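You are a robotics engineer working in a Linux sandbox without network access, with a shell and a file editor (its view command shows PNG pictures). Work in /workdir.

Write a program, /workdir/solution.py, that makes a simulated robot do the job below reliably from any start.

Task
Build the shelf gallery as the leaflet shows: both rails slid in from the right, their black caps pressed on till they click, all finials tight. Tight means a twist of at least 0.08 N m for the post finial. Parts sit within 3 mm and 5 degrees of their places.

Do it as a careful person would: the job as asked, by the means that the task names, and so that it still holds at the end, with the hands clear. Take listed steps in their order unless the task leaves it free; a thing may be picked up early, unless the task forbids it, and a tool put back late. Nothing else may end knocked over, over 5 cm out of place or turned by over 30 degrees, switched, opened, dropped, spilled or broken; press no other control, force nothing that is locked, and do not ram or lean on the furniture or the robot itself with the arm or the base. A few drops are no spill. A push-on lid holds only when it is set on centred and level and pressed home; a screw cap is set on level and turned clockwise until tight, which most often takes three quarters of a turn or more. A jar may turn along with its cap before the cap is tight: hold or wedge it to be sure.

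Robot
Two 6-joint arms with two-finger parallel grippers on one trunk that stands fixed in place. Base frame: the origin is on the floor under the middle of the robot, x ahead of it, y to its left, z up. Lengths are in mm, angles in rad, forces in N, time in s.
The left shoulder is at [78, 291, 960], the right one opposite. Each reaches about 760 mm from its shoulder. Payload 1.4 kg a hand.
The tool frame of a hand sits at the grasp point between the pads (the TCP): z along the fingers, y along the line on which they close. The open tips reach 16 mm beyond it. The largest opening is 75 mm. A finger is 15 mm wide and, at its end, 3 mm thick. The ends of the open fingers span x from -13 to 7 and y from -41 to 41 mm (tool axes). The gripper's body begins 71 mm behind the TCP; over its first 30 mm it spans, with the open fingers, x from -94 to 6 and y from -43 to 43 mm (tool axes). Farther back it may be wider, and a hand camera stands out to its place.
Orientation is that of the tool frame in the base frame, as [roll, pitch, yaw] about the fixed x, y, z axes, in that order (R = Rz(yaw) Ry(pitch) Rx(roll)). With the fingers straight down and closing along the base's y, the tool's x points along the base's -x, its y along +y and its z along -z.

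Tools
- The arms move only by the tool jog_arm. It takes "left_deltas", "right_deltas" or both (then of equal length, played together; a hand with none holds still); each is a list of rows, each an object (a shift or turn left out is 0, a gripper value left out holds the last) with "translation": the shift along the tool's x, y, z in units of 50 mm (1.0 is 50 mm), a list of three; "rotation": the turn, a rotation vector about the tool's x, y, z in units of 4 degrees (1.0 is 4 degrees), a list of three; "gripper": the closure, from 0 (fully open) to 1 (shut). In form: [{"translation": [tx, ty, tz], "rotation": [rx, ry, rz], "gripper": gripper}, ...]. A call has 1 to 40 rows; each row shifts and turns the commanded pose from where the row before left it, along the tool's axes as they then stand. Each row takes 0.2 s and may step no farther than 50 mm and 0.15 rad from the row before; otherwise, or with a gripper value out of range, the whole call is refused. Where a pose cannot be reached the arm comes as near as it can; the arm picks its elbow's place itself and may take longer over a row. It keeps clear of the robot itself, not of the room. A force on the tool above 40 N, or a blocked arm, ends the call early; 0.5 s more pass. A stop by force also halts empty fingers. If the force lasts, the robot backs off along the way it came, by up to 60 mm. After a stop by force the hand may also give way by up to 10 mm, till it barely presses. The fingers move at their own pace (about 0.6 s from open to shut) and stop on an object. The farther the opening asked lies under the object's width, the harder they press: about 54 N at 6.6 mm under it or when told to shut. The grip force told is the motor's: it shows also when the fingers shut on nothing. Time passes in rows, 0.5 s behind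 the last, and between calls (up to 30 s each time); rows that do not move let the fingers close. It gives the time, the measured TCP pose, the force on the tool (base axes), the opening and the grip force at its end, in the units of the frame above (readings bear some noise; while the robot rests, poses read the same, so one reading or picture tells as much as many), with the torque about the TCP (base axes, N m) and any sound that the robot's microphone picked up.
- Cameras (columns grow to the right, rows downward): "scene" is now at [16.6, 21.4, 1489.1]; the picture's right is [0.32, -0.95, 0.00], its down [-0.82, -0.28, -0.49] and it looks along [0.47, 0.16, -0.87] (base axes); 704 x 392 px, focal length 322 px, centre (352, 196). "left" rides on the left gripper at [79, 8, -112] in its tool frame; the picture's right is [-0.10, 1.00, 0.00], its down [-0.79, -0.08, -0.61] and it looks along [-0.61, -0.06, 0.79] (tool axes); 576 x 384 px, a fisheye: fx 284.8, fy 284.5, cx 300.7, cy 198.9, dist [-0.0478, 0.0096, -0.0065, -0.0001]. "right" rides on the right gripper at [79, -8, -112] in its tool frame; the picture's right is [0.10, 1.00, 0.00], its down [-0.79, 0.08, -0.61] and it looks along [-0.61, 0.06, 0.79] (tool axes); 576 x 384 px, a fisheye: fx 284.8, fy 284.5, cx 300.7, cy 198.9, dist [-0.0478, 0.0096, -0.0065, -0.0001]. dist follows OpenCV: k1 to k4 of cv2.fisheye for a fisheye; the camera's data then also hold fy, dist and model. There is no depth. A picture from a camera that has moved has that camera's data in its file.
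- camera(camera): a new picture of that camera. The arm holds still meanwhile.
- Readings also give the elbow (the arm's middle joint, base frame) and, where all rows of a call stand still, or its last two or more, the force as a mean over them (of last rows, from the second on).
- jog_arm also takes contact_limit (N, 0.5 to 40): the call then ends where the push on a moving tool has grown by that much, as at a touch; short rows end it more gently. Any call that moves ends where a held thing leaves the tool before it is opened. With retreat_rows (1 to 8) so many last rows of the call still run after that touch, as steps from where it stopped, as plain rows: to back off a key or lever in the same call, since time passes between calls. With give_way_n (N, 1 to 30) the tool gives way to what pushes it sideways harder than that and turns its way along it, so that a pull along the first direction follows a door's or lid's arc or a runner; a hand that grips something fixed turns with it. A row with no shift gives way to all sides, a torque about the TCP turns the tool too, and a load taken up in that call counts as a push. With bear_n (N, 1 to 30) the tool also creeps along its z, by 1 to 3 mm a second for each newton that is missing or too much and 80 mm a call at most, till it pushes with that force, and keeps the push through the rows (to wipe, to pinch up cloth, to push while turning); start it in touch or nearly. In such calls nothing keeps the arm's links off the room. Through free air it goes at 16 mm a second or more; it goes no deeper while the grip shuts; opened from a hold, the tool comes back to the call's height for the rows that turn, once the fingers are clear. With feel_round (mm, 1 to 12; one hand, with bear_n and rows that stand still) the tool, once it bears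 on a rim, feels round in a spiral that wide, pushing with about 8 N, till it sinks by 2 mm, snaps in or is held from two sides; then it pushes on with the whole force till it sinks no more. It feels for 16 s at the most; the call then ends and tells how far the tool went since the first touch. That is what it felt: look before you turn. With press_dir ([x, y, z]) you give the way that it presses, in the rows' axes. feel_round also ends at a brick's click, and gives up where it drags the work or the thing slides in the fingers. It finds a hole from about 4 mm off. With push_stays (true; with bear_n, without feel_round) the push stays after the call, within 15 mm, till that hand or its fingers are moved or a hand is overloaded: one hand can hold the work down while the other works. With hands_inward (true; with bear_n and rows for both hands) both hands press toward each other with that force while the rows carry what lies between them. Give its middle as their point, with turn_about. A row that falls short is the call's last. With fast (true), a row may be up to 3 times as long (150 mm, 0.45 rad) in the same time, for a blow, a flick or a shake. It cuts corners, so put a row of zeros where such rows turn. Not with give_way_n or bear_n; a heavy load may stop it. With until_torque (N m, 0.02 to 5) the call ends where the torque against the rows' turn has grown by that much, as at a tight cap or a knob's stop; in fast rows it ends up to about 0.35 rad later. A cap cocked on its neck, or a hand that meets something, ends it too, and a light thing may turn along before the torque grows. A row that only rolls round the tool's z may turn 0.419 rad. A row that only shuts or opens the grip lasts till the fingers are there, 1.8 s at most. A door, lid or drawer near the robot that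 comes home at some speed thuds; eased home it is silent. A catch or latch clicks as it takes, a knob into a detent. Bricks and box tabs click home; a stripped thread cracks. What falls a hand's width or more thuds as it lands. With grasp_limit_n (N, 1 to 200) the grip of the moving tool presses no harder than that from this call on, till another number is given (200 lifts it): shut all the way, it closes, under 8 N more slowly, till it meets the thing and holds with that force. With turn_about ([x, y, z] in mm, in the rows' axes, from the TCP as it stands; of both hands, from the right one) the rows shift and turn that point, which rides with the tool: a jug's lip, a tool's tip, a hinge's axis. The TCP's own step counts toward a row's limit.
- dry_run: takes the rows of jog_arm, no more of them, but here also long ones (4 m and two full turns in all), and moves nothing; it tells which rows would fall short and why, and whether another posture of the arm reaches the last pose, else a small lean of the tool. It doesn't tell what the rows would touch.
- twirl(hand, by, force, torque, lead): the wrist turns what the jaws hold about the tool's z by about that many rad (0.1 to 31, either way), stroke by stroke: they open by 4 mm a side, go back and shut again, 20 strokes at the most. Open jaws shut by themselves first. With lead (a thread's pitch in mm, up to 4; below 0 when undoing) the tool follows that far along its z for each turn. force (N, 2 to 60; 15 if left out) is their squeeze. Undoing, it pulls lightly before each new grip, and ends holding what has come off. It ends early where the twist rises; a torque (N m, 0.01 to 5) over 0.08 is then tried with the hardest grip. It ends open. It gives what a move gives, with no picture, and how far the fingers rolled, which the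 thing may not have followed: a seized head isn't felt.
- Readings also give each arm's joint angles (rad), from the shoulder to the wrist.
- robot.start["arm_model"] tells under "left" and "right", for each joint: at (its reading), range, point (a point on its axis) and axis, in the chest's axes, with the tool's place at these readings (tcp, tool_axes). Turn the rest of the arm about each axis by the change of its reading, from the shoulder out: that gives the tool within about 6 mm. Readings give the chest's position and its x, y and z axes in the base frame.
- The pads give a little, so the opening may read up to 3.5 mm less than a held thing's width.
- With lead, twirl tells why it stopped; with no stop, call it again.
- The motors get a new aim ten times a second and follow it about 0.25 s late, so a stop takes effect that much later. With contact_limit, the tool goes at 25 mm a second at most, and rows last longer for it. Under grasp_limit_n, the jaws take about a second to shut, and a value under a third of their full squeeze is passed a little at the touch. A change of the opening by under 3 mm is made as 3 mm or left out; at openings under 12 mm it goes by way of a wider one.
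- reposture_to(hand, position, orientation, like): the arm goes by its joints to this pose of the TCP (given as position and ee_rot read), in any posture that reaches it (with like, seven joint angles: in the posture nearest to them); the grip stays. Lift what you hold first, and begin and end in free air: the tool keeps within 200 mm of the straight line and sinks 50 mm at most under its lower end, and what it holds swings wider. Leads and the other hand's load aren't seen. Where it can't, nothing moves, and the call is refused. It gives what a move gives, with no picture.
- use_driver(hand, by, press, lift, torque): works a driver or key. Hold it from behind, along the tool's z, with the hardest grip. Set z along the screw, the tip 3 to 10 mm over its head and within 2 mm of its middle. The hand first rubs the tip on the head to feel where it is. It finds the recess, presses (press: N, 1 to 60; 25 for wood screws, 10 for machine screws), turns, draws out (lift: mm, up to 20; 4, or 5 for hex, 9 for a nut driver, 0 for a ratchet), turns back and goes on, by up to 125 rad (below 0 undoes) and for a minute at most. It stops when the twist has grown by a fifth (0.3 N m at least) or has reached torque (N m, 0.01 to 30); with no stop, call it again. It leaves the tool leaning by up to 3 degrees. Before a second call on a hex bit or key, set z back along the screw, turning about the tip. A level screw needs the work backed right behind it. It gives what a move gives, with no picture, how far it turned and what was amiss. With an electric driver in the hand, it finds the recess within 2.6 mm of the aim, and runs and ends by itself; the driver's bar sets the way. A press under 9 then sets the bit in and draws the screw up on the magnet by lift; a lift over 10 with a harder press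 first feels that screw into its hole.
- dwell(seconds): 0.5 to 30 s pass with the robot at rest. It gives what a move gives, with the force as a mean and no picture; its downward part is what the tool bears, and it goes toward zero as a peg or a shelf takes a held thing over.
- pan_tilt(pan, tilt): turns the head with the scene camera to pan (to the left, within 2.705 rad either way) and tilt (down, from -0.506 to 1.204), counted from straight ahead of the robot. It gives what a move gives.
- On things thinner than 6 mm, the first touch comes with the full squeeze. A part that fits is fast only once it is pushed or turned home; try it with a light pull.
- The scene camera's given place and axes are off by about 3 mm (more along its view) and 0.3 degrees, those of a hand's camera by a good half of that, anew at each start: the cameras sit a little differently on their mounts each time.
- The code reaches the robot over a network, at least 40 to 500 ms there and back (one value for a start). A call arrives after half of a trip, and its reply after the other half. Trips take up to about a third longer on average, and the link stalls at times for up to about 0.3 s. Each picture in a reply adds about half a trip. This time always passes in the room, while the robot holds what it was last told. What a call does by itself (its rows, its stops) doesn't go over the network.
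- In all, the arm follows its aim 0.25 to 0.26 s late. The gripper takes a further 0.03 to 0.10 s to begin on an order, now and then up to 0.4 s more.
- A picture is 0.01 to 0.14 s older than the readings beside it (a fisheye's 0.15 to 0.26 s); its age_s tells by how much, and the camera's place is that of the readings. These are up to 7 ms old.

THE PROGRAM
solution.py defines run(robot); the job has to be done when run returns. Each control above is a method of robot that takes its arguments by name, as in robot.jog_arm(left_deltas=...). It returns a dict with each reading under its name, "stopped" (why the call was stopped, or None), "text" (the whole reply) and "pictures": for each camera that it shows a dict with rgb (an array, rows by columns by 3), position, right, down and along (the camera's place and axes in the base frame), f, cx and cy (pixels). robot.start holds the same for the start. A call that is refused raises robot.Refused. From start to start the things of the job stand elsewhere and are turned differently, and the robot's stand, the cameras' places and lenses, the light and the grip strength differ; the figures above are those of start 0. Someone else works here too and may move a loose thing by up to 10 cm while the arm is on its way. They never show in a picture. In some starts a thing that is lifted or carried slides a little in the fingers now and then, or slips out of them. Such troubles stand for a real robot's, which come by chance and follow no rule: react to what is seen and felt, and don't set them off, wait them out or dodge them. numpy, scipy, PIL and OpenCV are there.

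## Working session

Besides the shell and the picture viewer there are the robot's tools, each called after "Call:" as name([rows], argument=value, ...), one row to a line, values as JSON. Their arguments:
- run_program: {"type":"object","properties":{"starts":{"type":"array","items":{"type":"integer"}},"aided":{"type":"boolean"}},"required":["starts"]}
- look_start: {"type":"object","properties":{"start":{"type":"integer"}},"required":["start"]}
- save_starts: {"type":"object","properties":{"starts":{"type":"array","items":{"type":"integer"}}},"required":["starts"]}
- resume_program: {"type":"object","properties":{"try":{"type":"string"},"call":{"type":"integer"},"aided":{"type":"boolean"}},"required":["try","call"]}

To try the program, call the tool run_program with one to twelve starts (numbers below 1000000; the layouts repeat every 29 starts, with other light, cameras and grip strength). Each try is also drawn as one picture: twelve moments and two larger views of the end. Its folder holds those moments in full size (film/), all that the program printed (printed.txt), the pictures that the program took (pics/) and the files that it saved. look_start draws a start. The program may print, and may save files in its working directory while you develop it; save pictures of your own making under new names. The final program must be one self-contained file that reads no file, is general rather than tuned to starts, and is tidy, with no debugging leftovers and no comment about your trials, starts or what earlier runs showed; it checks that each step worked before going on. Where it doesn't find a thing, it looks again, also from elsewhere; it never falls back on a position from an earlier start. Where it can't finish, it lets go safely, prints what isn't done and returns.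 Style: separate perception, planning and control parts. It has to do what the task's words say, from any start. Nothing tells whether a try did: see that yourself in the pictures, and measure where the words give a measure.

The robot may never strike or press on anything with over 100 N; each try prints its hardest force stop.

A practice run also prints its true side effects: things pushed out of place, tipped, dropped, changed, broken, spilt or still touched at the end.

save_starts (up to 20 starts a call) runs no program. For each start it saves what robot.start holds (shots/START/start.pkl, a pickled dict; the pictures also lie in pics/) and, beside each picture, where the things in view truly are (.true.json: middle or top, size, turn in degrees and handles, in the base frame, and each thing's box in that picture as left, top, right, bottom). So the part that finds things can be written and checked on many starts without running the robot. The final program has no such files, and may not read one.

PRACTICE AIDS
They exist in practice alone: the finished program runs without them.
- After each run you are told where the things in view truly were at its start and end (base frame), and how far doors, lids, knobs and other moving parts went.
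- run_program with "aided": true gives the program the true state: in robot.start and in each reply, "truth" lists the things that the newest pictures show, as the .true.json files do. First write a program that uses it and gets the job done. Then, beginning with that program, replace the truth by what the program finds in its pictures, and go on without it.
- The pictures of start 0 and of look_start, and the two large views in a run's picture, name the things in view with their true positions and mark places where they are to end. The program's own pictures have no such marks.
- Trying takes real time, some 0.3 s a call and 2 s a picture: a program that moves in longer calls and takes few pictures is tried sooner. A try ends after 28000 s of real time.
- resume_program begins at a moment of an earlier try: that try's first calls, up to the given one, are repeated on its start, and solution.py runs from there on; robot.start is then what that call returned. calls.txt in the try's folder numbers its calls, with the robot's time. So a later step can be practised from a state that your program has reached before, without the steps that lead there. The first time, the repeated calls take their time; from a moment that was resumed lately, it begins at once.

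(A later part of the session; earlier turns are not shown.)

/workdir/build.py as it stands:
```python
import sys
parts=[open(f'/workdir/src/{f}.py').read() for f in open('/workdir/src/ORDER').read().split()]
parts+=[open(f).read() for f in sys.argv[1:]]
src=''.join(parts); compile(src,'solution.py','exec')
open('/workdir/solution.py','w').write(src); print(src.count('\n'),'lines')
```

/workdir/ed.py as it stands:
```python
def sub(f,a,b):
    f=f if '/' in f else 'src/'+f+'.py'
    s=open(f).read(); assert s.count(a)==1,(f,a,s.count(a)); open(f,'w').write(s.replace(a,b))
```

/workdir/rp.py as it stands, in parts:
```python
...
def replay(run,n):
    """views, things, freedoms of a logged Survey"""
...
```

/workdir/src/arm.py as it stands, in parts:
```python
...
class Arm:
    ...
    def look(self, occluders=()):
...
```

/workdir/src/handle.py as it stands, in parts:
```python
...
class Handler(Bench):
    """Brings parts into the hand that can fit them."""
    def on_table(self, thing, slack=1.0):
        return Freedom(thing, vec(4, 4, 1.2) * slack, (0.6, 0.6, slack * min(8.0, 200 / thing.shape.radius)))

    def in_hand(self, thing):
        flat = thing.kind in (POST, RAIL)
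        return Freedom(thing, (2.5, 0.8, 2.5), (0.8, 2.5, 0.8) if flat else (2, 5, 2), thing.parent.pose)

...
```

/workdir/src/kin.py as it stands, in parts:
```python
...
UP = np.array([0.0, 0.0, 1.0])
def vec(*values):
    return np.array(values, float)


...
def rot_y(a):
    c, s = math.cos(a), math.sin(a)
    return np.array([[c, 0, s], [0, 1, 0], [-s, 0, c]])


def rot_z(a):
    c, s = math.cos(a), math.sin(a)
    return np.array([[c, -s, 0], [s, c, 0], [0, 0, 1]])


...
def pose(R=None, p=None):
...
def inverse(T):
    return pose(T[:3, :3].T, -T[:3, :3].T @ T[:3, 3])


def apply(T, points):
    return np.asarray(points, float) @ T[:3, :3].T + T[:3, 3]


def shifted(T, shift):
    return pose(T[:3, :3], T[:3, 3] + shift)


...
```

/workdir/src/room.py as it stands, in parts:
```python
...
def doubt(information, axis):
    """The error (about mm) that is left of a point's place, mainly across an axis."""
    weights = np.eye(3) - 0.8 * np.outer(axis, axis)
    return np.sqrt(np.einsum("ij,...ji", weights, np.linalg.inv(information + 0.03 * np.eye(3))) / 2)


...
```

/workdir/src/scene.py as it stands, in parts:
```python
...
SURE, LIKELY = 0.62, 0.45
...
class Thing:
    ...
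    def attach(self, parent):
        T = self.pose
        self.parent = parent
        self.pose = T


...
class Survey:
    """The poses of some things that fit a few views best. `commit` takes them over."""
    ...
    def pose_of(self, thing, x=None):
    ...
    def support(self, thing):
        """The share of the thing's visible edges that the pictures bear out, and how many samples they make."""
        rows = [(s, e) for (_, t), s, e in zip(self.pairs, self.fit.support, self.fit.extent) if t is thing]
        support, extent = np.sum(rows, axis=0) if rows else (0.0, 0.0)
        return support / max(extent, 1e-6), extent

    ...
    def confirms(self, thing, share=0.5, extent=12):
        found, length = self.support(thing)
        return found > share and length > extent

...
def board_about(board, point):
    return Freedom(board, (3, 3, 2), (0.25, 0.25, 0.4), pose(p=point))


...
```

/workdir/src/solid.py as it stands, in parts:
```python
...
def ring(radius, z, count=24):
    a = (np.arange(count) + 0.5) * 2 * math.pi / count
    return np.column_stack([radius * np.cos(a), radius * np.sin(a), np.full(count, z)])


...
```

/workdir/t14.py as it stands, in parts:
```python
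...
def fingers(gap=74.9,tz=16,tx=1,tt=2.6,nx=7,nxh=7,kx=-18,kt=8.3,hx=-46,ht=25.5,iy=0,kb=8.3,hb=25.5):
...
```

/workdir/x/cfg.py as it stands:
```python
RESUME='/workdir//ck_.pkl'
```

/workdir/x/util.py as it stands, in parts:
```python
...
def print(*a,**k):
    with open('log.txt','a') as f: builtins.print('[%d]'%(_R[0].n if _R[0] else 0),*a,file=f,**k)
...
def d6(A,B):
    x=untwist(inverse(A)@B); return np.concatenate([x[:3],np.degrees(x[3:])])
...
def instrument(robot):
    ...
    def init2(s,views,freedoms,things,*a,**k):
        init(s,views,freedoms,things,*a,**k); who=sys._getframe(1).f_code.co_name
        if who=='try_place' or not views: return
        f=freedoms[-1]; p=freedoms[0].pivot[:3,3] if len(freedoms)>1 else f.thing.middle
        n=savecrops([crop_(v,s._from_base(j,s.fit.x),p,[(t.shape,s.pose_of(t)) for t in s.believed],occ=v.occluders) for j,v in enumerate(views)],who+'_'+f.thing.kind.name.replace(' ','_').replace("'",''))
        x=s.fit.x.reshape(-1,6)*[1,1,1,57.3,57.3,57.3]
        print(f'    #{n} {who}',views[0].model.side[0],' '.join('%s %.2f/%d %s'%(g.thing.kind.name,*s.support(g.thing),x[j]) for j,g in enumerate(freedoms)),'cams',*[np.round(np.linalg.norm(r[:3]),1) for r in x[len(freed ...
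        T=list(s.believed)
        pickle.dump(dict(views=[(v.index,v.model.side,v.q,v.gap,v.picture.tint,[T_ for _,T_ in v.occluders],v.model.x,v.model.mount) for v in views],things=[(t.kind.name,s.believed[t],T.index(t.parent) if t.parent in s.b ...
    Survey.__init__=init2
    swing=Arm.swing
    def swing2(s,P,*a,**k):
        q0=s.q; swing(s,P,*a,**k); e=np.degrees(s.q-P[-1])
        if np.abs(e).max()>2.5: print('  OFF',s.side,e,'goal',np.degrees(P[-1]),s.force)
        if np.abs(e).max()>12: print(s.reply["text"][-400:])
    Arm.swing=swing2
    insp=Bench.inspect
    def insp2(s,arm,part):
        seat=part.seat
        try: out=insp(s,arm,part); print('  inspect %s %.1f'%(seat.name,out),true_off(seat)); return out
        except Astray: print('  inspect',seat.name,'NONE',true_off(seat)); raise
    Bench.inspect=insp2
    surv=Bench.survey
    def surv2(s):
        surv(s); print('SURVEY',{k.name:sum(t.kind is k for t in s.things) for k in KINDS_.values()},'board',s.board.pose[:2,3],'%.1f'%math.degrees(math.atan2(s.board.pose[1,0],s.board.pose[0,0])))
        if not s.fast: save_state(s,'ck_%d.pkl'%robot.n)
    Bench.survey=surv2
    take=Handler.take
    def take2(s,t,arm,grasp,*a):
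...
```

```bash
cd /workdir && cat ed.py b.sh && grep -h "gauge" runs/035_*/log.txt | grep -oE "(post|rail|cap|finial) 0\.[0-9]+" | sort | awk '{a[$1]=a[$1]" "$2} END{for(k in a) print k, a[k]}'; grep -h " take " runs/035_*/log.txt | grep '#' | grep -oE "(post|rail|cap|finial) 0\.[0-9]+" | sort | awk '{a[$1]=a[$1]" "$2} END{for(k in a) print k, a[k]}'; cat rv.py | head -30
```

```text
def sub(f,a,b):
    f=f if '/' in f else 'src/'+f+'.py'
    s=open(f).read(); assert s.count(a)==1,(f,a,s.count(a)); open(f,'w').write(s.replace(a,b))
#!/bin/bash
# b.sh [runs/NNN_startS call]
cd /workdir; echo "RESUME='/workdir/$1/ck_$2.pkl'" > x/cfg.py; python build.py x/util.py x/cfg.py
finial  0.54 0.57 0.58 0.58 0.58 0.60 0.60 0.62 0.64 0.64 0.65 0.65 0.66 0.66 0.66 0.66 0.67 0.67 0.68 0.68 0.68 0.69 0.69 0.70 0.70 0.72 0.73 0.75 0.75 0.75 0.76 0.78 0.78 0.78 0.78 0.78 0.79 0.79 0.80 0.81 0.81 0.83 0.84 0.88
cap  0.77 0.77 0.79 0.80 0.81 0.83 0.86 0.87 0.88
rail  0.73 0.78 0.80 0.81 0.81 0.84 0.85 0.87
post  0.40 0.43 0.63 0.72 0.72 0.73 0.73 0.73 0.75 0.75 0.76 0.76 0.76 0.77 0.77 0.78 0.79 0.80 0.80 0.82 0.83 0.84
finial  0.00 0.71 0.72 0.76 0.76 0.78 0.78 0.78 0.79 0.79 0.79 0.79 0.80 0.80 0.80 0.80 0.81 0.82 0.82 0.83 0.83 0.83 0.83 0.83 0.83 0.84 0.84 0.84 0.85 0.85 0.85 0.86 0.87 0.87 0.88 0.88
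cap  0.79 0.86 0.86 0.87 0.89 0.90 0.91 0.91 0.93 0.93
rail  0.57 0.60 0.67 0.69 0.70 0.71 0.78 0.89
post  0.47 0.69 0.76 0.79 0.79 0.79 0.80 0.81 0.81 0.82 0.84 0.84 0.85 0.85 0.85 0.85 0.86 0.87 0.88 0.88 0.88 0.89 0.89 0.90 0.90 0.92
from dev import *
exec(open('/workdir/x/util.py').read())
class FakeArm:
    def __init__(s,side): s.side=side; s.model=ArmModel(side); s.reply=None; s.pose=np.eye(4)
    def note(s,r): pass
class FB: pass
def state(run,name):
    b=FB(); b.arms={k:FakeArm(k) for k in ('left','right')}; load_state(b,f'/workdir/runs/{run}/{name}'); return b
def view(b,run,n,gap=75):
    f=glob.glob(f'/workdir/runs/{run}/pics/{n:03d}_*.png')[0]; sd='left' if 'left' in f.split('/')[-1] else 'right'; raw=loadpic(f)
    return View(raw,b.arms[sd].model,solve_joints(sd,reported_camera_pose(raw)@inverse(CAMERA_MOUNT[sd])),gap,b.arms[sd].table_tint)
def onboard(v,B):
    f=sight_board(v,B,(14,8,4,2.5)); v.camera=B@f.camera_on_board; v.from_base=inverse(v.camera); return f
def zoom(v,p,half,size,bodies=(),gain=1.2,spacing=2.0):
    c=apply(v.from_base,p); uv=v.lens.project(c); s=size/(2*half*285/np.linalg.norm(c))
    A=np.array([[-s,0,size/2+s*uv[0]],[0,-s,size/2+s*uv[1]]])
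    im=cv2.warpAffine(np.clip(v.picture.rgb*gain,0,255).astype('u1'),A,(size,size),flags=cv2.INTER_CUBIC)
    for k,(sh,T) in enumerate(bodies):
        m=EdgeMatches(v.picture,sh,v.from_base@T,[(a,v.from_base@t) for j,(a,t) in enumerate(bodies) if j!=k],2.5,spacing)
        for q in m.uv: cv2.circle(im,tuple(np.round((A@[*q,1])*16).astype(int).tolist()),16,(0,255,255),-1,cv2.LINE_AA,4)
    return im
```

```bash
cd /workdir && cat rp.py dev.py | head -50; python - <<'E'
from ed import sub
sub('scene','''        """The share of the thing's visible edges that the pictures bear out, and how many samples they make."""
        rows = [(s, e) for (_, t), s, e in zip(self.pairs, self.fit.support, self.fit.extent) if t is thing]
''','''        """The share that the pictures bear out of the visible edges of a thing and of what is fixed to it,
        and how many samples these make."""
        rows = [(s, e) for (_, t), s, e in zip(self.pairs, self.fit.support, self.fit.extent)
                if t is thing or t.parent is thing and t not in self.slots]
''')
sub('scene','''class Seat:
''','''def search(views, things, part, starts, freedoms):
    """The survey that shows a part best, begun from one pose after the other till there is no doubt.

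    `freedoms()` gives the freedoms for the part as it then lies."""
    def survey_from(T):
        part.pose = T
        survey = Survey(views, freedoms(), things, (12, 6, 3.5, 2.5))
        share, extent = survey.support(part)
        return (share - 0.35) * extent, survey

    was = part.pose
    merit, best = survey_from(was)
    for T in starts:
        if best.confirms(part, 0.7):
            break
        rival, survey = survey_from(T)
        if rival > max(1.2 * merit, 3):
            merit, best = survey_from(survey.pose_of(part))
    part.pose = was
    return best


class Seat:
''')
sub('handle','''    def take(self, thing, arm, grasp, width, slack=4.5):''','''    def sight_lying(self, view, thing):
        """A survey of a part that is about to be taken."""
        way = np.zeros(3) if thing.seat is None else self.board.pose[:3, :3] @ thing.seat.way
        shifts = [d * way for d in (-8, 8) if way.any()] + list(ring(10, 0, 6))
        return search([view], self.things, thing, [shifted(thing.pose, s) for s in shifts], lambda: [self.on_table(thing)])

    def sight_held(self, views, arm, board_freedom):
        """A survey of the board and of the part in the hand, which may have slid or swung between the fingers."""
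        slides = [pose(p=p[[0, 2, 1]]) for p in np.vstack([ring(7, 0, 6), ring(14, 0, 10)])]
        swings = [pose(rot_y(math.radians(a))) for a in (6, -6, 12, -12)]
        starts = [arm.pose @ T @ arm.held.local for T in slides + swings]
        return search(views, self.things, arm.held, starts, lambda: [board_freedom, self.in_hand(arm.held)])

    def take(self, thing, arm, grasp, width, slack=4.5):''')
sub('handle','''        survey = Survey([self.look(arm)], [self.on_table(thing)], self.things, (12, 6, 3.5, 2.5))
''','''        survey = self.sight_lying(self.look(arm), thing)
''')
sub('handle','''        held, focus, views = arm.held, points.mean(0), []
        freedoms = [board_about(self.board, focus)]
        if held is not None:
''','''        held, focus = arm.held, points.mean(0)
        freedom = board_about(self.board, focus)
        if held is None:
            survey = Survey([self.look(arm)], [freedom], self.things, (12, 6, 3.5, 2.5))
        else:
''')
sub('handle','''            freedoms.append(self.in_hand(held))
        survey = Survey([self.look(arm)] + views, freedoms, self.things, (12, 6, 3.5, 2.5))
''','''            survey = self.sight_held([self.look(arm)] + views, arm, freedom)
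''')
sub('handle','survey.confirms(held, 0.35)','survey.confirms(held, 0.42)')
E
cat src/kin.py | sed -n 1,75p
```

```text
from rv import *
def replay(run,n):
    """views, things, freedoms of a logged Survey"""
    d=pickle.load(open(f'/workdir/runs/{run}/sv_{n:03d}.pkl','rb')); pics=sorted(glob.glob(f'/workdir/runs/{run}/pics/*_left.png')+glob.glob(f'/workdir/runs/{run}/pics/*_right.png'))
    V=[]; M={}
    for idx,side,q,gap,tint,occ,x,mount in d['views']:
        if side not in M: m=M[side]=ArmModel(side); m.set(x); m.mount=mount; m.calibrated=True
        best=None
        for f in pics:
            if side not in f.split('/')[-1]: continue
            j=json.load(open(f[:-4]+'.json')); e=np.abs(solve_joints(side,reported_camera_pose(j)@inverse(CAMERA_MOUNT[side]))-q).max()
            if best is None or e<best[0]-1e-4: best=e,f
        V.append(View(loadpic(best[1]),M[side],q,gap,tint,list(zip([FINGERS[1],FINGERS[-1],HAND_SHAPE],occ))))
    T=[Thing(KINDS_[k],P) for k,P,_ in d['things']]
    for t,(_,P,p) in zip(T,d['things']):
        if p is not None: t.attach(T[p])
    F=[]
    for k,sp,pv in d['freedoms']:
        f=Freedom(T[k],sp[:3],np.degrees(sp[3:]),pv); F.append(f)
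    return V,T,F,d['args']
import sys,json,pickle,glob,os
import numpy as np, cv2
from PIL import Image
np.set_printoptions(precision=3,suppress=True,linewidth=170)
ORDER=open('/workdir/src/ORDER').read().split()
for f in ORDER:
    exec(compile(open(f'/workdir/src/{f}.py').read(),f'/workdir/src/{f}.py','exec'))
def loadpic(path):
    p=json.load(open(path[:-4]+'.json')); p['rgb']=np.array(Image.open(path).convert('RGB')); return p
def boxedges(sx,sy,z0,z1,cx=0,cy=0):
    c=[(cx-sx/2,cy-sy/2),(cx+sx/2,cy-sy/2),(cx+sx/2,cy+sy/2),(cx-sx/2,cy+sy/2)]
    E=[]
    for i in range(4):
        a,b=c[i],c[(i+1)%4]
        E+=[((*a,z0),(*b,z0)),((*a,z1),(*b,z1)),((*a,z0),(*a,z1))]
    return np.array(E,float)
def drawedges(img,lens,C,E,s,col=(0,255,0)):
    for a,b in E:
        P=np.linspace(a,b,20); uv=lens.project(apply(inverse(C),P))
        cv2.polylines(img,[np.round(((uv+.5)*s-.5)*16).astype(np.int32)],False,col,1,cv2.LINE_AA,4)
def big(p,s): return cv2.resize(p['rgb'],None,fx=s,fy=s,interpolation=cv2.INTER_CUBIC)
def tile(ims,cols,out):
    h=max(i.shape[0] for i in ims);w=max(i.shape[1] for i in ims)
    W=np.zeros((h*((len(ims)+cols-1)//cols),w*cols,3),np.uint8)
    for k,i in enumerate(ims): W[(k//cols)*h:(k//cols)*h+i.shape[0],(k%cols)*w:(k%cols)*w+i.shape[1]]=i
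    Image.fromarray(W).save(out)
def drawfit(img,m,T,s,found=True):
    uv=m.lens.project(apply(T,m.points)); sup=m.pull(m.moved(T),1.0)[1]
    for p,k,w in zip(uv,m.kinds,sup):
        c=(0,255,0) if w>0.4 else ((255,255,0) if w>0.15 else (255,0,0))
import contextlib
import itertools
import math
import numpy as np
import cv2
from scipy.ndimage import minimum_filter1d
from scipy.sparse.csgraph import dijkstra
from scipy.spatial import ConvexHull

# ----------------------------------------------------------------------------
# Geometry helpers
# ----------------------------------------------------------------------------
UP = np.array([0.0, 0.0, 1.0])


def vec(*values):
    return np.array(values, float)


def unit(v):
    v = np.asarray(v, float)
    return v / max(np.linalg.norm(v), 1e-12)


def rot_x(a):
    c, s = math.cos(a), math.sin(a)
    return np.array([[1, 0, 0], [0, c, -s], [0, s, c]])


def rot_y(a):
    c, s = math.cos(a), math.sin(a)
    return np.array([[c, 0, s], [0, 1, 0], [-s, 0, c]])


def rot_z(a):
    c, s = math.cos(a), math.sin(a)
    return np.array([[c, -s, 0], [s, c, 0], [0, 0, 1]])


def rot_exp(v):
    return cv2.Rodrigues(np.asarray(v, float).reshape(3, 1))[0]


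def rot_log(R):
    w = vec(R[2, 1] - R[1, 2], R[0, 2] - R[2, 0], R[1, 0] - R[0, 1]) / 2
    s, c = np.linalg.norm(w), (np.trace(R) - 1) / 2
    if s < 1e-6:
        return w if c > 0 else cv2.Rodrigues(np.ascontiguousarray(R))[0].ravel()
    return w / s * math.atan2(s, c)


def roll_pitch_yaw(R):
    return [math.atan2(R[2, 1], R[2, 2]), math.atan2(-R[2, 0], math.hypot(R[2, 1], R[2, 2])), math.atan2(R[1, 0], R[0, 0])]


def pose(R=None, p=None):
    T = np.eye(4)
    if R is not None:
        T[:3, :3] = R
    if p is not None:
        T[:3, 3] = p
    return T


def inverse(T):
    return pose(T[:3, :3].T, -T[:3, :3].T @ T[:3, 3])


def apply(T, points):
    return np.asarray(points, float) @ T[:3, :3].T + T[:3, 3]


def shifted(T, shift):
    return pose(T[:3, :3], T[:3, 3] + shift)
```

```bash
cd /workdir && cat > t36.py <<'E'
from rp import *
import time
for run,n in [('035_start3',6),('035_start3',8),('035_start3',98),('035_start3',99)]:
    V,T,F,a=replay(run,n); held=F[1].thing
    class A: pass
    arm=A(); arm.pose=F[1].pivot; arm.held=held; held.attach(arm)
    h=Handler.__new__(Handler); h.things=T
    t=time.time(); s=h.sight_held(V,arm,F[0]); print(n,held.kind.name,s.support(held),s.support(F[0].thing),d6(arm.pose,s.pose_of(held)@inverse(held.local)),'%.1fs'%(time.time()-t))
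E
python t36.py
python - <<'E'
from ed import sub
sub('x/util.py',"        if who=='try_place' or not views: return\n","        if who in('try_place','survey_from') or not views: return\n        report(s,who,a,k)\n    def report(s,who,a=(),k={}):\n        views,freedoms=s.views,s.freedoms\n")
sub('x/util.py',"    Survey.__init__=init2\n","""    Survey.__init__=init2
    global search
    search0=search
    def search(views,things,part,*a):
        s=search0(views,things,part,*a); report(s,sys._getframe(1).f_code.co_name); d=d6(part.pose,s.pose_of(part)); e=np.linalg.norm(apply(s.pose_of(part),part.shape.middle)-part.middle)
        if e>6: print('   MOVED',part.kind.name,'%.1f'%e,d)
        if part.parent is not None and part.parent is not things[0] and robot.board:
            B=pose(rot_z(math.radians(robot.board['yaw'])),vec(*robot.board['centre'])-12*UP); m=apply(inverse(s.pose_of(things[0]))@s.pose_of(part),part.shape.middle)
            c=[m-apply(inverse(B),t['centre']) for t in robot.truth if part.kind.name in t['name']]
            if c: print('    # held err',min(c,key=np.linalg.norm))
        return s
""")
E
./b.sh
```

```text
2739 lines
```

```bash
cd /workdir && tail -4 log.txt; rm log.txt
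```

```text
[0] 6 post (np.float64(0.8865160866213074), np.float64(139.17810396444176)) (np.float64(0.8083872808597309), np.float64(504.5382403417454)) [15.   0.3 10.1 -0.4 -3.7  0.8] 0.3s
[0] 8 post (np.float64(0.7654315560584394), np.float64(132.97596416895925)) (np.float64(0.8103738732148319), np.float64(524.4287101489745)) [ 3.7  0.1 12.9  0.  -0.9  0. ] 0.3s
[0] 98 finial (np.float64(0.6226142529448272), np.float64(43.08180362442304)) (np.float64(0.8008336538716037), np.float64(1211.0848817368992)) [-0.  -0.2 -1.   0.2  0.2  0. ] 14.2s
[0] 99 finial (np.float64(0.6260103755622771), np.float64(42.327663191268385)) (np.float64(0.8080405038036034), np.float64(1057.044683350263)) [ 0.3 -0.  -0.7  0.   0.3 -0.1] 11.0s
```

```bash
cd /workdir && python - <<'E'
from ed import sub
sub('scene','best.confirms(part, 0.7)','best.confirms(part, SURE)')
E
./b.sh; cat > lg.sh <<'E'
#!/bin/bash
# lg.sh RUN : setbacks of each start;  lg.sh RUN START from to : log lines
cd /workdir
if [ -z "$2" ]; then for d in runs/$1_start*; do echo "== $d $(tail -1 $d/log.txt | cut -c1-90)"; grep -E "^\[[0-9]+\] ([a-z][a-z0-9 ]*: |CRASH|FAILED| +MOVED| +! (stopped|heard: [^s]))" $d/log.txt | grep -v "Not done" | cut -c1-130 | head -${N:-12}; done
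else awk -F'[][]' -v a=$3 -v b=$4 '$2>=a && $2<=b' runs/$1_start$2/log.txt | grep -v refind | cut -c1-${W:-170}; fi
E
chmod +x lg.sh
```

```text
2739 lines
```

Call:
run_program(starts=[29,31,33,34,35,36,37,39,41,45,54,55], aided=true)

```text
start 29: the program did not end by itself; ended at 406 s after 288 calls; force stops 0; side effects: none; picture: runs/036_start29/film.png
truly, at the start (base frame, mm): oak shelf board middle [568.0, 107.0, 742.0], turned -100.0 degrees; gallery post middle [630.0, 388.0, 778.0], turned 119.0 degrees; gallery post middle [767.0, 388.0, 778.0], turned -156.0 degrees; gallery post middle [359.0, 424.0, 778.0], turned 55.0 degrees; gallery post middle [467.0, 518.0, 778.0], turned 90.0 degrees; gallery post middle [519.0, 359.0, 778.0], turned 173.0 degrees; gallery rail middle [358.0, -45.0, 750.0], turned -179.0 degrees; gallery rail middle [408.0, -44.0, 750.0], turned -179.0 degrees; post finial middle [482.0, -187.0, 740.0], turned -82.0 degrees; post finial middle [525.0, -151.0, 740.0], turned 68.0 degrees; post finial middle [564.0, -239.0, 740.0], turned 49.0 degrees; post finial middle [686.0, -158.0, 740.0], turned 144.0 degrees; post finial middle [570.0, -313.0, 740.0], turned -33.0 degrees; rail end cap middle [365.0, 221.0, 746.0], turned 166.0 degrees; rail end cap middle [414.0, 209.0, 746.0], turned 166.0 degrees; end cap rest middle [391.0, 215.0, 735.0], turned -104.0 degrees
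truly, at the end (base frame, mm): oak shelf board middle [565.0, 110.0, 742.0], turned -101.0 degrees; gallery post middle [630.0, 388.0, 778.0], turned 119.0 degrees; gallery post middle [767.0, 388.0, 778.0], turned -156.0 degrees; gallery post middle [490.0, -39.0, 785.0], turned 79.0 degrees; gallery post middle [506.0, 40.0, 785.0], turned 79.0 degrees; gallery post middle [447.0, 376.0, 740.0], turned -58.0 degrees; gallery rail middle [358.0, -45.0, 750.0], turned -179.0 degrees; gallery rail middle [408.0, -44.0, 750.0], turned -179.0 degrees; post finial middle [482.0, -187.0, 740.0], turned -82.0 degrees; post finial middle [527.0, -153.0, 740.0], turned 6.0 degrees; post finial middle [564.0, -239.0, 740.0], turned 49.0 degrees; post finial middle [500.0, -374.0, 740.0], turned -157.0 degrees; post finial middle [570.0, -313.0, 740.0], turned -33.0 degrees; rail end cap middle [365.0, 221.0, 746.0], turned 166.0 degrees; rail end cap middle [414.0, 209.0, 746.0], turned 166.0 degrees; rail rest middle [384.0, -48.0, 740.0], turned -89.0 degrees

start 31: the program ran to its end; ended at 3960 s after 1855 calls; force stops 0; side effects: none; picture: runs/036_start31/film.png
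truly, at the start (base frame, mm): oak shelf board middle [496.0, 101.0, 742.0], turned -88.0 degrees; gallery post middle [627.0, 537.0, 778.0], turned -15.0 degrees; gallery post middle [315.0, 470.0, 778.0], turned 167.0 degrees; gallery post middle [681.0, 294.0, 778.0], turned 57.0 degrees; gallery post middle [614.0, 240.0, 778.0], turned 91.0 degrees; gallery post middle [372.0, 545.0, 778.0], turned 124.0 degrees; gallery rail middle [311.0, 53.0, 750.0], turned 178.0 degrees; gallery rail middle [361.0, 52.0, 750.0], turned 178.0 degrees; post finial middle [458.0, -147.0, 740.0], turned -153.0 degrees; post finial middle [410.0, -274.0, 740.0], turned -3.0 degrees; post finial middle [515.0, -266.0, 740.0], turned -170.0 degrees; post finial middle [619.0, -62.0, 740.0], turned 94.0 degrees; post finial middle [553.0, -326.0, 746.0], turned 81.0 degrees; rail end cap middle [328.0, 363.0, 746.0], turned 168.0 degrees; rail end cap middle [377.0, 352.0, 746.0], turned 168.0 degrees; end cap rest middle [354.0, 357.0, 735.0], turned -102.0 degrees
truly, at the end (base frame, mm): oak shelf board middle [495.0, 154.0, 742.0], turned -90.0 degrees; gallery post middle [450.0, 313.0, 785.0], turned -92.0 degrees; gallery post middle [451.0, -6.0, 785.0], turned 90.0 degrees; gallery post middle [450.0, 234.0, 785.0], turned 89.0 degrees; gallery post middle [450.0, 153.0, 785.0], turned 88.0 degrees; gallery post middle [451.0, 73.0, 785.0], turned 88.0 degrees; gallery rail middle [451.0, 158.0, 775.0], turned -180.0 degrees; gallery rail middle [451.0, 159.0, 807.0], turned -180.0 degrees; post finial middle [451.0, 73.0, 840.0], turned 150.0 degrees; post finial middle [451.0, -6.0, 840.0], turned 179.0 degrees; post finial middle [450.0, 234.0, 840.0], turned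 -162.0 degrees; post finial middle [450.0, 153.0, 840.0], turned -148.0 degrees; post finial middle [450.0, 313.0, 840.0], turned 116.0 degrees; rail end cap middle [450.0, 337.0, 775.0], turned -180.0 degrees; rail end cap middle [450.0, 338.0, 807.0], turned -180.0 degrees; end cap rest middle [352.0, 358.0, 735.0], turned -102.0 degrees
[1855] The shelf gallery is built.

start 33: the program ran to its end; ended at 4801 s after 1898 calls; force stops 0; side effects: none; picture: runs/036_start33/film.png
truly, at the start (base frame, mm): oak shelf board middle [503.0, 129.0, 742.0], turned -68.0 degrees; gallery post middle [554.0, 485.0, 778.0], turned -10.0 degrees; gallery post middle [609.0, 413.0, 778.0], turned 58.0 degrees; gallery post middle [432.0, 640.0, 778.0], turned -24.0 degrees; gallery post middle [539.0, 435.0, 778.0], turned -70.0 degrees; gallery post middle [256.0, 262.0, 778.0], turned 106.0 degrees; gallery rail middle [271.0, 28.0, 750.0], turned 177.0 degrees; gallery rail middle [321.0, 26.0, 750.0], turned 177.0 degrees; post finial middle [488.0, -143.0, 740.0], turned 61.0 degrees; post finial middle [439.0, -254.0, 740.0], turned -99.0 degrees; post finial middle [506.0, -337.0, 740.0], turned -120.0 degrees; post finial middle [689.0, -80.0, 740.0], turned -77.0 degrees; post finial middle [604.0, -114.0, 740.0], turned 20.0 degrees; rail end cap middle [325.0, 393.0, 746.0], turned 171.0 degrees; rail end cap middle [375.0, 386.0, 746.0], turned 171.0 degrees; end cap rest middle [351.0, 389.0, 735.0], turned -99.0 degrees
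truly, at the end (base frame, mm): oak shelf board middle [504.0, 130.0, 742.0], turned -67.0 degrees; gallery post middle [462.0, 113.0, 785.0], turned -69.0 degrees; gallery post middle [401.0, 261.0, 785.0], turned 111.0 degrees; gallery post middle [493.0, 39.0, 785.0], turned -69.0 degrees; gallery post middle [432.0, 186.0, 785.0], turned -67.0 degrees; gallery post middle [524.0, -35.0, 785.0], turned 113.0 degrees; gallery rail middle [460.0, 118.0, 775.0], turned 22.0 degrees; gallery rail middle [460.0, 118.0, 807.0], turned -157.0 degrees; post finial middle [432.0, 186.0, 840.0], turned -163.0 degrees; post finial middle [524.0, -35.0, 840.0], turned 176.0 degrees; post finial middle [462.0, 113.0, 840.0], turned -165.0 degrees; post finial middle [493.0, 39.0, 840.0], turned 171.0 degrees; post finial middle [401.0, 261.0, 840.0], turned 180.0 degrees; rail end cap middle [392.0, 283.0, 775.0], turned -158.0 degrees; rail end cap middle [392.0, 283.0, 807.0], turned -157.0 degrees; end cap rest middle [352.0, 389.0, 735.0], turned -99.0 degrees
[1898] The shelf gallery is built.

start 34: the program ran to its end; ended at 1915 s after 1102 calls; force stops 0; side effects: none; picture: runs/036_start34/film.png
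truly, at the start (base frame, mm): oak shelf board middle [557.0, 171.0, 742.0], turned 109.0 degrees; gallery post middle [317.0, 336.0, 778.0], turned 148.0 degrees; gallery post middle [320.0, 255.0, 778.0], turned -141.0 degrees; gallery post middle [371.0, 491.0, 778.0], turned -64.0 degrees; gallery post middle [541.0, 655.0, 778.0], turned -62.0 degrees; gallery post middle [664.0, 604.0, 778.0], turned -150.0 degrees; gallery rail middle [323.0, -1.0, 750.0], turned -174.0 degrees; gallery rail middle [372.0, 4.0, 750.0], turned -174.0 degrees; post finial middle [514.0, -79.0, 740.0], turned -70.0 degrees; post finial middle [508.0, -197.0, 740.0], turned -55.0 degrees; post finial middle [374.0, -226.0, 740.0], turned -108.0 degrees; post finial middle [604.0, -123.0, 740.0], turned -18.0 degrees; post finial middle [722.0, -226.0, 740.0], turned -42.0 degrees; rail end cap middle [346.0, 418.0, 746.0], turned -180.0 degrees; rail end cap middle [396.0, 419.0, 746.0], turned -180.0 degrees; end cap rest middle [372.0, 419.0, 735.0], turned -90.0 degrees
truly, at the end (base frame, mm): oak shelf board middle [575.0, 266.0, 742.0], turned 125.0 degrees; gallery post middle [565.0, 357.0, 785.0], turned 125.0 degrees; gallery post middle [658.0, 226.0, 785.0], turned -55.0 degrees; gallery post middle [611.0, 291.0, 785.0], turned -54.0 degrees; gallery post middle [704.0, 161.0, 785.0], turned 125.0 degrees; gallery post middle [520.0, 422.0, 785.0], turned 125.0 degrees; gallery rail middle [388.0, 9.0, 750.0], turned -144.0 degrees; gallery rail middle [615.0, 287.0, 775.0], turned 35.0 degrees; post finial middle [563.0, -64.0, 740.0], turned -171.0 degrees; post finial middle [508.0, -197.0, 740.0], turned -55.0 degrees; post finial middle [374.0, -226.0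, 740.0], turned -108.0 degrees; post finial middle [604.0, -123.0, 740.0], turned -18.0 degrees; post finial middle [513.0, -370.0, 740.0], turned 18.0 degrees; rail end cap middle [476.0, 129.0, 738.0], turned 88.0 degrees; rail end cap middle [306.0, -35.0, 738.0], turned 23.0 degrees; end cap rest middle [350.0, 423.0, 735.0], turned -73.0 degrees
[1102] Not done: cap of the lower rail, upper rail, cap of the upper rail, finial 1, finial 2, finial 3, finial 4, finial 5

start 35: the program ran to its end; ended at 2080 s after 1001 calls; force stops 0; side effects: none; picture: runs/036_start35/film.png
truly, at the start (base frame, mm): oak shelf board middle [415.0, 81.0, 742.0], turned -81.0 degrees; gallery post middle [201.0, 241.0, 778.0], turned 67.0 degrees; gallery post middle [217.0, 476.0, 778.0], turned -8.0 degrees; gallery post middle [380.0, 387.0, 778.0], turned -176.0 degrees; gallery post middle [497.0, 326.0, 778.0], turned -81.0 degrees; gallery post middle [264.0, 273.0, 778.0], turned 129.0 degrees; gallery rail middle [210.0, 24.0, 750.0], turned 179.0 degrees; gallery rail middle [260.0, 23.0, 750.0], turned 179.0 degrees; post finial middle [308.0, -178.0, 740.0], turned 11.0 degrees; post finial middle [405.0, -266.0, 740.0], turned 72.0 degrees; post finial middle [423.0, -200.0, 740.0], turned 74.0 degrees; post finial middle [652.0, -156.0, 740.0], turned 117.0 degrees; post finial middle [607.0, -280.0, 740.0], turned -151.0 degrees; rail end cap middle [210.0, 405.0, 746.0], turned 152.0 degrees; rail end cap middle [254.0, 382.0, 746.0], turned 152.0 degrees; rail rest middle [235.0, 20.0, 740.0], turned -91.0 degrees
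truly, at the end (base frame, mm): oak shelf board middle [400.0, 214.0, 742.0], turned -86.0 degrees; gallery post middle [344.0, 370.0, 785.0], turned 94.0 degrees; gallery post middle [350.0, 290.0, 785.0], turned -86.0 degrees; gallery post middle [355.0, 210.0, 785.0], turned 94.0 degrees; gallery post middle [366.0, 51.0, 785.0], turned -85.0 degrees; gallery post middle [361.0, 131.0, 785.0], turned 94.0 degrees; gallery rail middle [377.0, -94.0, 736.0], turned 119.0 degrees; gallery rail middle [355.0, 216.0, 775.0], turned -176.0 degrees; post finial middle [308.0, -178.0, 740.0], turned 11.0 degrees; post finial middle [405.0, -266.0, 740.0], turned 72.0 degrees; post finial middle [423.0, -200.0, 740.0], turned 74.0 degrees; post finial middle [508.0, -227.0, 740.0], turned 175.0 degrees; post finial middle [607.0, -280.0, 740.0], turned -151.0 degrees; rail end cap middle [343.0, 394.0, 775.0], turned -176.0 degrees; rail end cap middle [252.0, 383.0, 746.0], turned 152.0 degrees; end cap rest middle [231.0, 394.0, 735.0], turned -118.0 degrees
[1001] Not done: upper rail, cap of the upper rail, finial 5, finial 4, finial 3, finial 2, finial 1

start 36: the program ran to its end; ended at 3961 s after 1823 calls; force stops 0; side effects: none; picture: runs/036_start36/film.png
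truly, at the start (base frame, mm): oak shelf board middle [479.0, 65.0, 742.0], turned -83.0 degrees; gallery post middle [239.0, 232.0, 778.0], turned -12.0 degrees; gallery post middle [571.0, 387.0, 778.0], turned -61.0 degrees; gallery post middle [327.0, 203.0, 778.0], turned 49.0 degrees; gallery post middle [634.0, 494.0, 778.0], turned -70.0 degrees; gallery post middle [502.0, 363.0, 740.0], turned -158.0 degrees; gallery rail middle [267.0, -32.0, 750.0], turned 180.0 degrees; gallery rail middle [317.0, -32.0, 750.0], turned 180.0 degrees; post finial middle [390.0, -233.0, 740.0], turned -32.0 degrees; post finial middle [323.0, -286.0, 740.0], turned 123.0 degrees; post finial middle [532.0, -394.0, 740.0], turned -84.0 degrees; post finial middle [565.0, -215.0, 740.0], turned -83.0 degrees; post finial middle [465.0, -229.0, 740.0], turned 37.0 degrees; rail end cap middle [265.0, 293.0, 746.0], turned -179.0 degrees; rail end cap middle [315.0, 294.0, 746.0], turned -179.0 degrees; rail rest middle [292.0, -35.0, 740.0], turned -90.0 degrees
truly, at the end (base frame, mm): oak shelf board middle [473.0, 185.0, 742.0], turned -86.0 degrees; gallery post middle [434.0, 101.0, 785.0], turned -87.0 degrees; gallery post middle [417.0, 341.0, 785.0], turned -90.0 degrees; gallery post middle [440.0, 22.0, 785.0], turned -86.0 degrees; gallery post middle [428.0, 182.0, 785.0], turned -89.0 degrees; gallery post middle [423.0, 261.0, 785.0], turned -88.0 degrees; gallery rail middle [428.0, 187.0, 775.0], turned -176.0 degrees; gallery rail middle [428.0, 187.0, 807.0], turned -176.0 degrees; post finial middle [434.0, 101.0, 840.0], turned -161.0 degrees; post finial middle [440.0, 22.0, 840.0], turned 172.0 degrees; post finial middle [428.0, 182.0, 840.0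], turned -173.0 degrees; post finial middle [417.0, 341.0, 840.0], turned -141.0 degrees; post finial middle [423.0, 261.0, 840.0], turned -170.0 degrees; rail end cap middle [415.0, 365.0, 775.0], turned -176.0 degrees; rail end cap middle [415.0, 365.0, 807.0], turned -176.0 degrees; post holder middle [389.0, 464.0, 742.0], turned -118.0 degrees
[1823] The shelf gallery is built.

start 37: the program ran to its end; ended at 2714 s after 1274 calls; force stops 0; side effects: none; picture: runs/036_start37/film.png
truly, at the start (base frame, mm): oak shelf board middle [443.0, 186.0, 742.0], turned -88.0 degrees; gallery post middle [547.0, 429.0, 778.0], turned -80.0 degrees; gallery post middle [581.0, 282.0, 778.0], turned 81.0 degrees; gallery post middle [344.0, 618.0, 778.0], turned 85.0 degrees; gallery post middle [566.0, 355.0, 778.0], turned -121.0 degrees; gallery post middle [314.0, 330.0, 778.0], turned 69.0 degrees; gallery rail middle [245.0, 117.0, 750.0], turned 180.0 degrees; gallery rail middle [295.0, 116.0, 750.0], turned 180.0 degrees; post finial middle [530.0, -54.0, 740.0], turned -173.0 degrees; post finial middle [533.0, -131.0, 740.0], turned -162.0 degrees; post finial middle [537.0, -247.0, 740.0], turned 92.0 degrees; post finial middle [713.0, -135.0, 740.0], turned -123.0 degrees; post finial middle [533.0, -194.0, 740.0], turned -172.0 degrees; rail end cap middle [294.0, 503.0, 746.0], turned -159.0 degrees; rail end cap middle [341.0, 520.0, 746.0], turned -159.0 degrees; rail rest middle [270.0, 113.0, 740.0], turned -90.0 degrees
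truly, at the end (base frame, mm): oak shelf board middle [443.0, 186.0, 742.0], turned -88.0 degrees; gallery post middle [398.0, 185.0, 785.0], turned -88.0 degrees; gallery post middle [393.0, 345.0, 785.0], turned 92.0 degrees; gallery post middle [404.0, 25.0, 785.0], turned -88.0 degrees; gallery post middle [396.0, 264.0, 785.0], turned -88.0 degrees; gallery post middle [401.0, 105.0, 785.0], turned -88.0 degrees; gallery rail middle [399.0, 190.0, 775.0], turned -178.0 degrees; gallery rail middle [399.0, 189.0, 807.0], turned -178.0 degrees; post finial middle [530.0, -54.0, 740.0], turned -173.0 degrees; post finial middle [533.0, -131.0, 740.0], turned -162.0 degrees; post finial middle [404.0, 25.0, 840.0], turned -90.0 degrees; post finial middle [325.0, -75.0, 740.0], turned -33.0 degrees; post finial middle [401.0, 105.0, 840.0], turned 147.0 degrees; rail end cap middle [393.0, 368.0, 807.0], turned -178.0 degrees; end cap rest middle [321.0, 511.0, 735.0], turned -70.0 degrees; post holder middle [450.0, 555.0, 742.0], turned -90.0 degrees
[1274] Not done: finial 3, finial 2, finial 1

start 39: the program ran to its end; ended at 3923 s after 1704 calls; force stops 0; side effects: none; picture: runs/036_start39/film.png
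truly, at the start (base frame, mm): oak shelf board middle [446.0, 73.0, 742.0], turned -87.0 degrees; gallery post middle [622.0, 330.0, 778.0], turned -90.0 degrees; gallery post middle [265.0, 260.0, 778.0], turned -141.0 degrees; gallery post middle [620.0, 468.0, 778.0], turned -38.0 degrees; gallery post middle [208.0, 305.0, 778.0], turned 178.0 degrees; gallery post middle [557.0, 317.0, 778.0], turned 118.0 degrees; gallery rail middle [224.0, 35.0, 750.0], turned -180.0 degrees; gallery rail middle [274.0, 36.0, 750.0], turned -180.0 degrees; post finial middle [409.0, -251.0, 740.0], turned -176.0 degrees; post finial middle [375.0, -213.0, 740.0], turned 0.0 degrees; post finial middle [344.0, -264.0, 740.0], turned 121.0 degrees; post finial middle [524.0, -195.0, 746.0], turned 114.0 degrees; post finial middle [606.0, -267.0, 740.0], turned 63.0 degrees; rail end cap middle [299.0, 323.0, 746.0], turned 177.0 degrees; rail end cap middle [349.0, 320.0, 746.0], turned 177.0 degrees; rail rest middle [250.0, 32.0, 740.0], turned -90.0 degrees
truly, at the end (base frame, mm): oak shelf board middle [446.0, 99.0, 742.0], turned -88.0 degrees; gallery post middle [401.0, 97.0, 785.0], turned -91.0 degrees; gallery post middle [403.0, 17.0, 785.0], turned 90.0 degrees; gallery post middle [395.0, 257.0, 785.0], turned -90.0 degrees; gallery post middle [398.0, 177.0, 785.0], turned 89.0 degrees; gallery post middle [406.0, -63.0, 785.0], turned 92.0 degrees; gallery rail middle [400.0, 103.0, 807.0], turned -178.0 degrees; gallery rail middle [400.0, 103.0, 775.0], turned -178.0 degrees; post finial middle [398.0, 177.0, 840.0], turned -167.0 degrees; post finial middle [403.0, 17.0, 840.0], turned 177.0 degrees; post finial middle [406.0, -63.0, 840.0], turned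 174.0 degrees; post finial middle [401.0, 97.0, 840.0], turned -40.0 degrees; post finial middle [395.0, 257.0, 840.0], turned -148.0 degrees; rail end cap middle [394.0, 281.0, 775.0], turned 180.0 degrees; rail end cap middle [394.0, 281.0, 807.0], turned 3.0 degrees; post holder middle [400.0, 455.0, 742.0], turned -90.0 degrees
[1704] The shelf gallery is built.

start 41: the program ran to its end; ended at 1117 s after 760 calls; force stops 0; side effects: none; picture: runs/036_start41/film.png
truly, at the start (base frame, mm): oak shelf board middle [408.0, 150.0, 742.0], turned -91.0 degrees; gallery post middle [243.0, 520.0, 778.0], turned -19.0 degrees; gallery post middle [603.0, 344.0, 778.0], turned 178.0 degrees; gallery post middle [348.0, 604.0, 778.0], turned -75.0 degrees; gallery post middle [266.0, 326.0, 778.0], turned 161.0 degrees; gallery post middle [203.0, 328.0, 778.0], turned 117.0 degrees; gallery rail middle [224.0, 106.0, 750.0], turned 176.0 degrees; gallery rail middle [274.0, 103.0, 750.0], turned 176.0 degrees; post finial middle [456.0, -142.0, 740.0], turned 72.0 degrees; post finial middle [418.0, -278.0, 740.0], turned -149.0 degrees; post finial middle [500.0, -365.0, 740.0], turned 64.0 degrees; post finial middle [693.0, -103.0, 740.0], turned -155.0 degrees; post finial middle [595.0, -129.0, 740.0], turned -18.0 degrees; rail end cap middle [219.0, 440.0, 746.0], turned 171.0 degrees; rail end cap middle [269.0, 433.0, 746.0], turned 171.0 degrees; rail rest middle [249.0, 101.0, 740.0], turned -94.0 degrees
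truly, at the end (base frame, mm): oak shelf board middle [408.0, 150.0, 742.0], turned -91.0 degrees; gallery post middle [363.0, 151.0, 785.0], turned -92.0 degrees; gallery post middle [365.0, 231.0, 785.0], turned 89.0 degrees; gallery post middle [361.0, 71.0, 785.0], turned 89.0 degrees; gallery post middle [359.0, -10.0, 785.0], turned 89.0 degrees; gallery post middle [203.0, 328.0, 778.0], turned 117.0 degrees; gallery rail middle [224.0, 106.0, 750.0], turned 176.0 degrees; gallery rail middle [274.0, 103.0, 750.0], turned 176.0 degrees; post finial middle [456.0, -142.0, 740.0], turned 72.0 degrees; post finial middle [418.0, -278.0, 740.0], turned -149.0 degrees; post finial middle [500.0, -365.0, 740.0], turned 64.0 degrees; post finial middle [515.0, -217.0, 740.0], turned 108.0 degrees; post finial middle [595.0, -129.0, 740.0], turned -18.0 degrees; rail end cap middle [219.0, 440.0, 746.0], turned 171.0 degrees; rail end cap middle [269.0, 433.0, 746.0], turned 171.0 degrees; end cap rest middle [245.0, 436.0, 735.0], turned -99.0 degrees
[760] Not done: post 1, lower rail, cap of the lower rail, upper rail, cap of the upper rail, finial 5, finial 4, finial 3, finial 2, finial 1

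start 45: the program ran to its end; ended at 3687 s after 1894 calls; force stops 0; side effects: none; picture: runs/036_start45/film.png
truly, at the start (base frame, mm): oak shelf board middle [494.0, 9.0, 742.0], turned -91.0 degrees; gallery post middle [462.0, 259.0, 778.0], turned 124.0 degrees; gallery post middle [332.0, 312.0, 778.0], turned 133.0 degrees; gallery post middle [393.0, 479.0, 778.0], turned -44.0 degrees; gallery post middle [683.0, 207.0, 778.0], turned 146.0 degrees; gallery post middle [675.0, 121.0, 778.0], turned 162.0 degrees; gallery rail middle [322.0, 3.0, 750.0], turned 174.0 degrees; gallery rail middle [371.0, -2.0, 750.0], turned 174.0 degrees; post finial middle [429.0, -245.0, 740.0], turned 169.0 degrees; post finial middle [538.0, -270.0, 740.0], turned -73.0 degrees; post finial middle [375.0, -284.0, 740.0], turned 100.0 degrees; post finial middle [643.0, -163.0, 740.0], turned 12.0 degrees; rail end cap middle [296.0, 229.0, 746.0], turned -168.0 degrees; rail end cap middle [345.0, 240.0, 746.0], turned -168.0 degrees; rail rest middle [347.0, -3.0, 740.0], turned -96.0 degrees; end cap rest middle [322.0, 235.0, 735.0], turned -78.0 degrees
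truly, at the end (base frame, mm): oak shelf board middle [498.0, 113.0, 742.0], turned -94.0 degrees; gallery post middle [453.0, 116.0, 785.0], turned 84.0 degrees; gallery post middle [448.0, 36.0, 785.0], turned 85.0 degrees; gallery post middle [443.0, -43.0, 785.0], turned -94.0 degrees; gallery post middle [463.0, 276.0, 785.0], turned 84.0 degrees; gallery post middle [458.0, 196.0, 785.0], turned 85.0 degrees; gallery rail middle [453.0, 122.0, 807.0], turned -3.0 degrees; gallery rail middle [453.0, 121.0, 775.0], turned -4.0 degrees; post finial middle [453.0, 116.0, 840.0], turned 152.0 degrees; post finial middle [448.0, 36.0, 840.0], turned 173.0 degrees; post finial middle [443.0, -43.0, 840.0], turned -167.0 degrees; post finial middle [463.0, 276.0, 840.0], turned 174.0 degrees; post finial middle [458.0, 196.0, 840.0], turned 179.0 degrees; rail end cap middle [464.0, 299.0, 775.0], turned 176.0 degrees; rail end cap middle [464.0, 300.0, 807.0], turned 176.0 degrees; end cap rest middle [320.0, 234.0, 735.0], turned -77.0 degrees
[1894] The shelf gallery is built.

start 54: the program ran to its end; ended at 1471 s after 782 calls; force stops 0; side effects: none; picture: runs/036_start54/film.png
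truly, at the start (base frame, mm): oak shelf board middle [556.0, 264.0, 742.0], turned 101.0 degrees; gallery post middle [378.0, 594.0, 778.0], turned -28.0 degrees; gallery post middle [510.0, 707.0, 740.0], turned -143.0 degrees; gallery post middle [692.0, 505.0, 778.0], turned -21.0 degrees; gallery post middle [339.0, 318.0, 778.0], turned -55.0 degrees; gallery post middle [379.0, 521.0, 778.0], turned 92.0 degrees; gallery rail middle [350.0, 103.0, 750.0], turned -179.0 degrees; gallery rail middle [400.0, 104.0, 750.0], turned -179.0 degrees; post finial middle [489.0, -88.0, 740.0], turned 68.0 degrees; post finial middle [453.0, -143.0, 740.0], turned -156.0 degrees; post finial middle [489.0, -202.0, 740.0], turned 90.0 degrees; post finial middle [492.0, 9.0, 740.0], turned 52.0 degrees; post finial middle [571.0, -40.0, 740.0], turned -57.0 degrees; rail end cap middle [349.0, 419.0, 746.0], turned -158.0 degrees; rail end cap middle [395.0, 438.0, 746.0], turned -158.0 degrees; rail rest middle [376.0, 100.0, 740.0], turned -89.0 degrees
truly, at the end (base frame, mm): oak shelf board middle [547.0, 262.0, 742.0], turned 103.0 degrees; gallery post middle [610.0, 195.0, 785.0], turned -77.0 degrees; gallery post middle [554.0, 428.0, 785.0], turned 103.0 degrees; gallery post middle [572.0, 350.0, 785.0], turned -76.0 degrees; gallery post middle [591.0, 273.0, 785.0], turned -76.0 degrees; gallery post middle [629.0, 117.0, 785.0], turned 103.0 degrees; gallery rail middle [573.0, 445.0, 760.0], turned 13.0 degrees; gallery rail middle [399.0, 104.0, 750.0], turned -179.0 degrees; post finial middle [489.0, -88.0, 740.0], turned 68.0 degrees; post finial middle [453.0, -143.0, 740.0], turned -156.0 degrees; post finial middle [489.0, -202.0, 740.0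], turned 90.0 degrees; post finial middle [492.0, 9.0, 740.0], turned 52.0 degrees; post finial middle [571.0, -40.0, 740.0], turned -57.0 degrees; rail end cap middle [349.0, 419.0, 746.0], turned -158.0 degrees; rail end cap middle [395.0, 438.0, 746.0], turned -158.0 degrees; end cap rest middle [373.0, 429.0, 735.0], turned -68.0 degrees
[782] Not done: lower rail, cap of the lower rail, upper rail, cap of the upper rail, finial 1, finial 2, finial 3, finial 4, finial 5

start 55: the simulator could not run this start; take another
```

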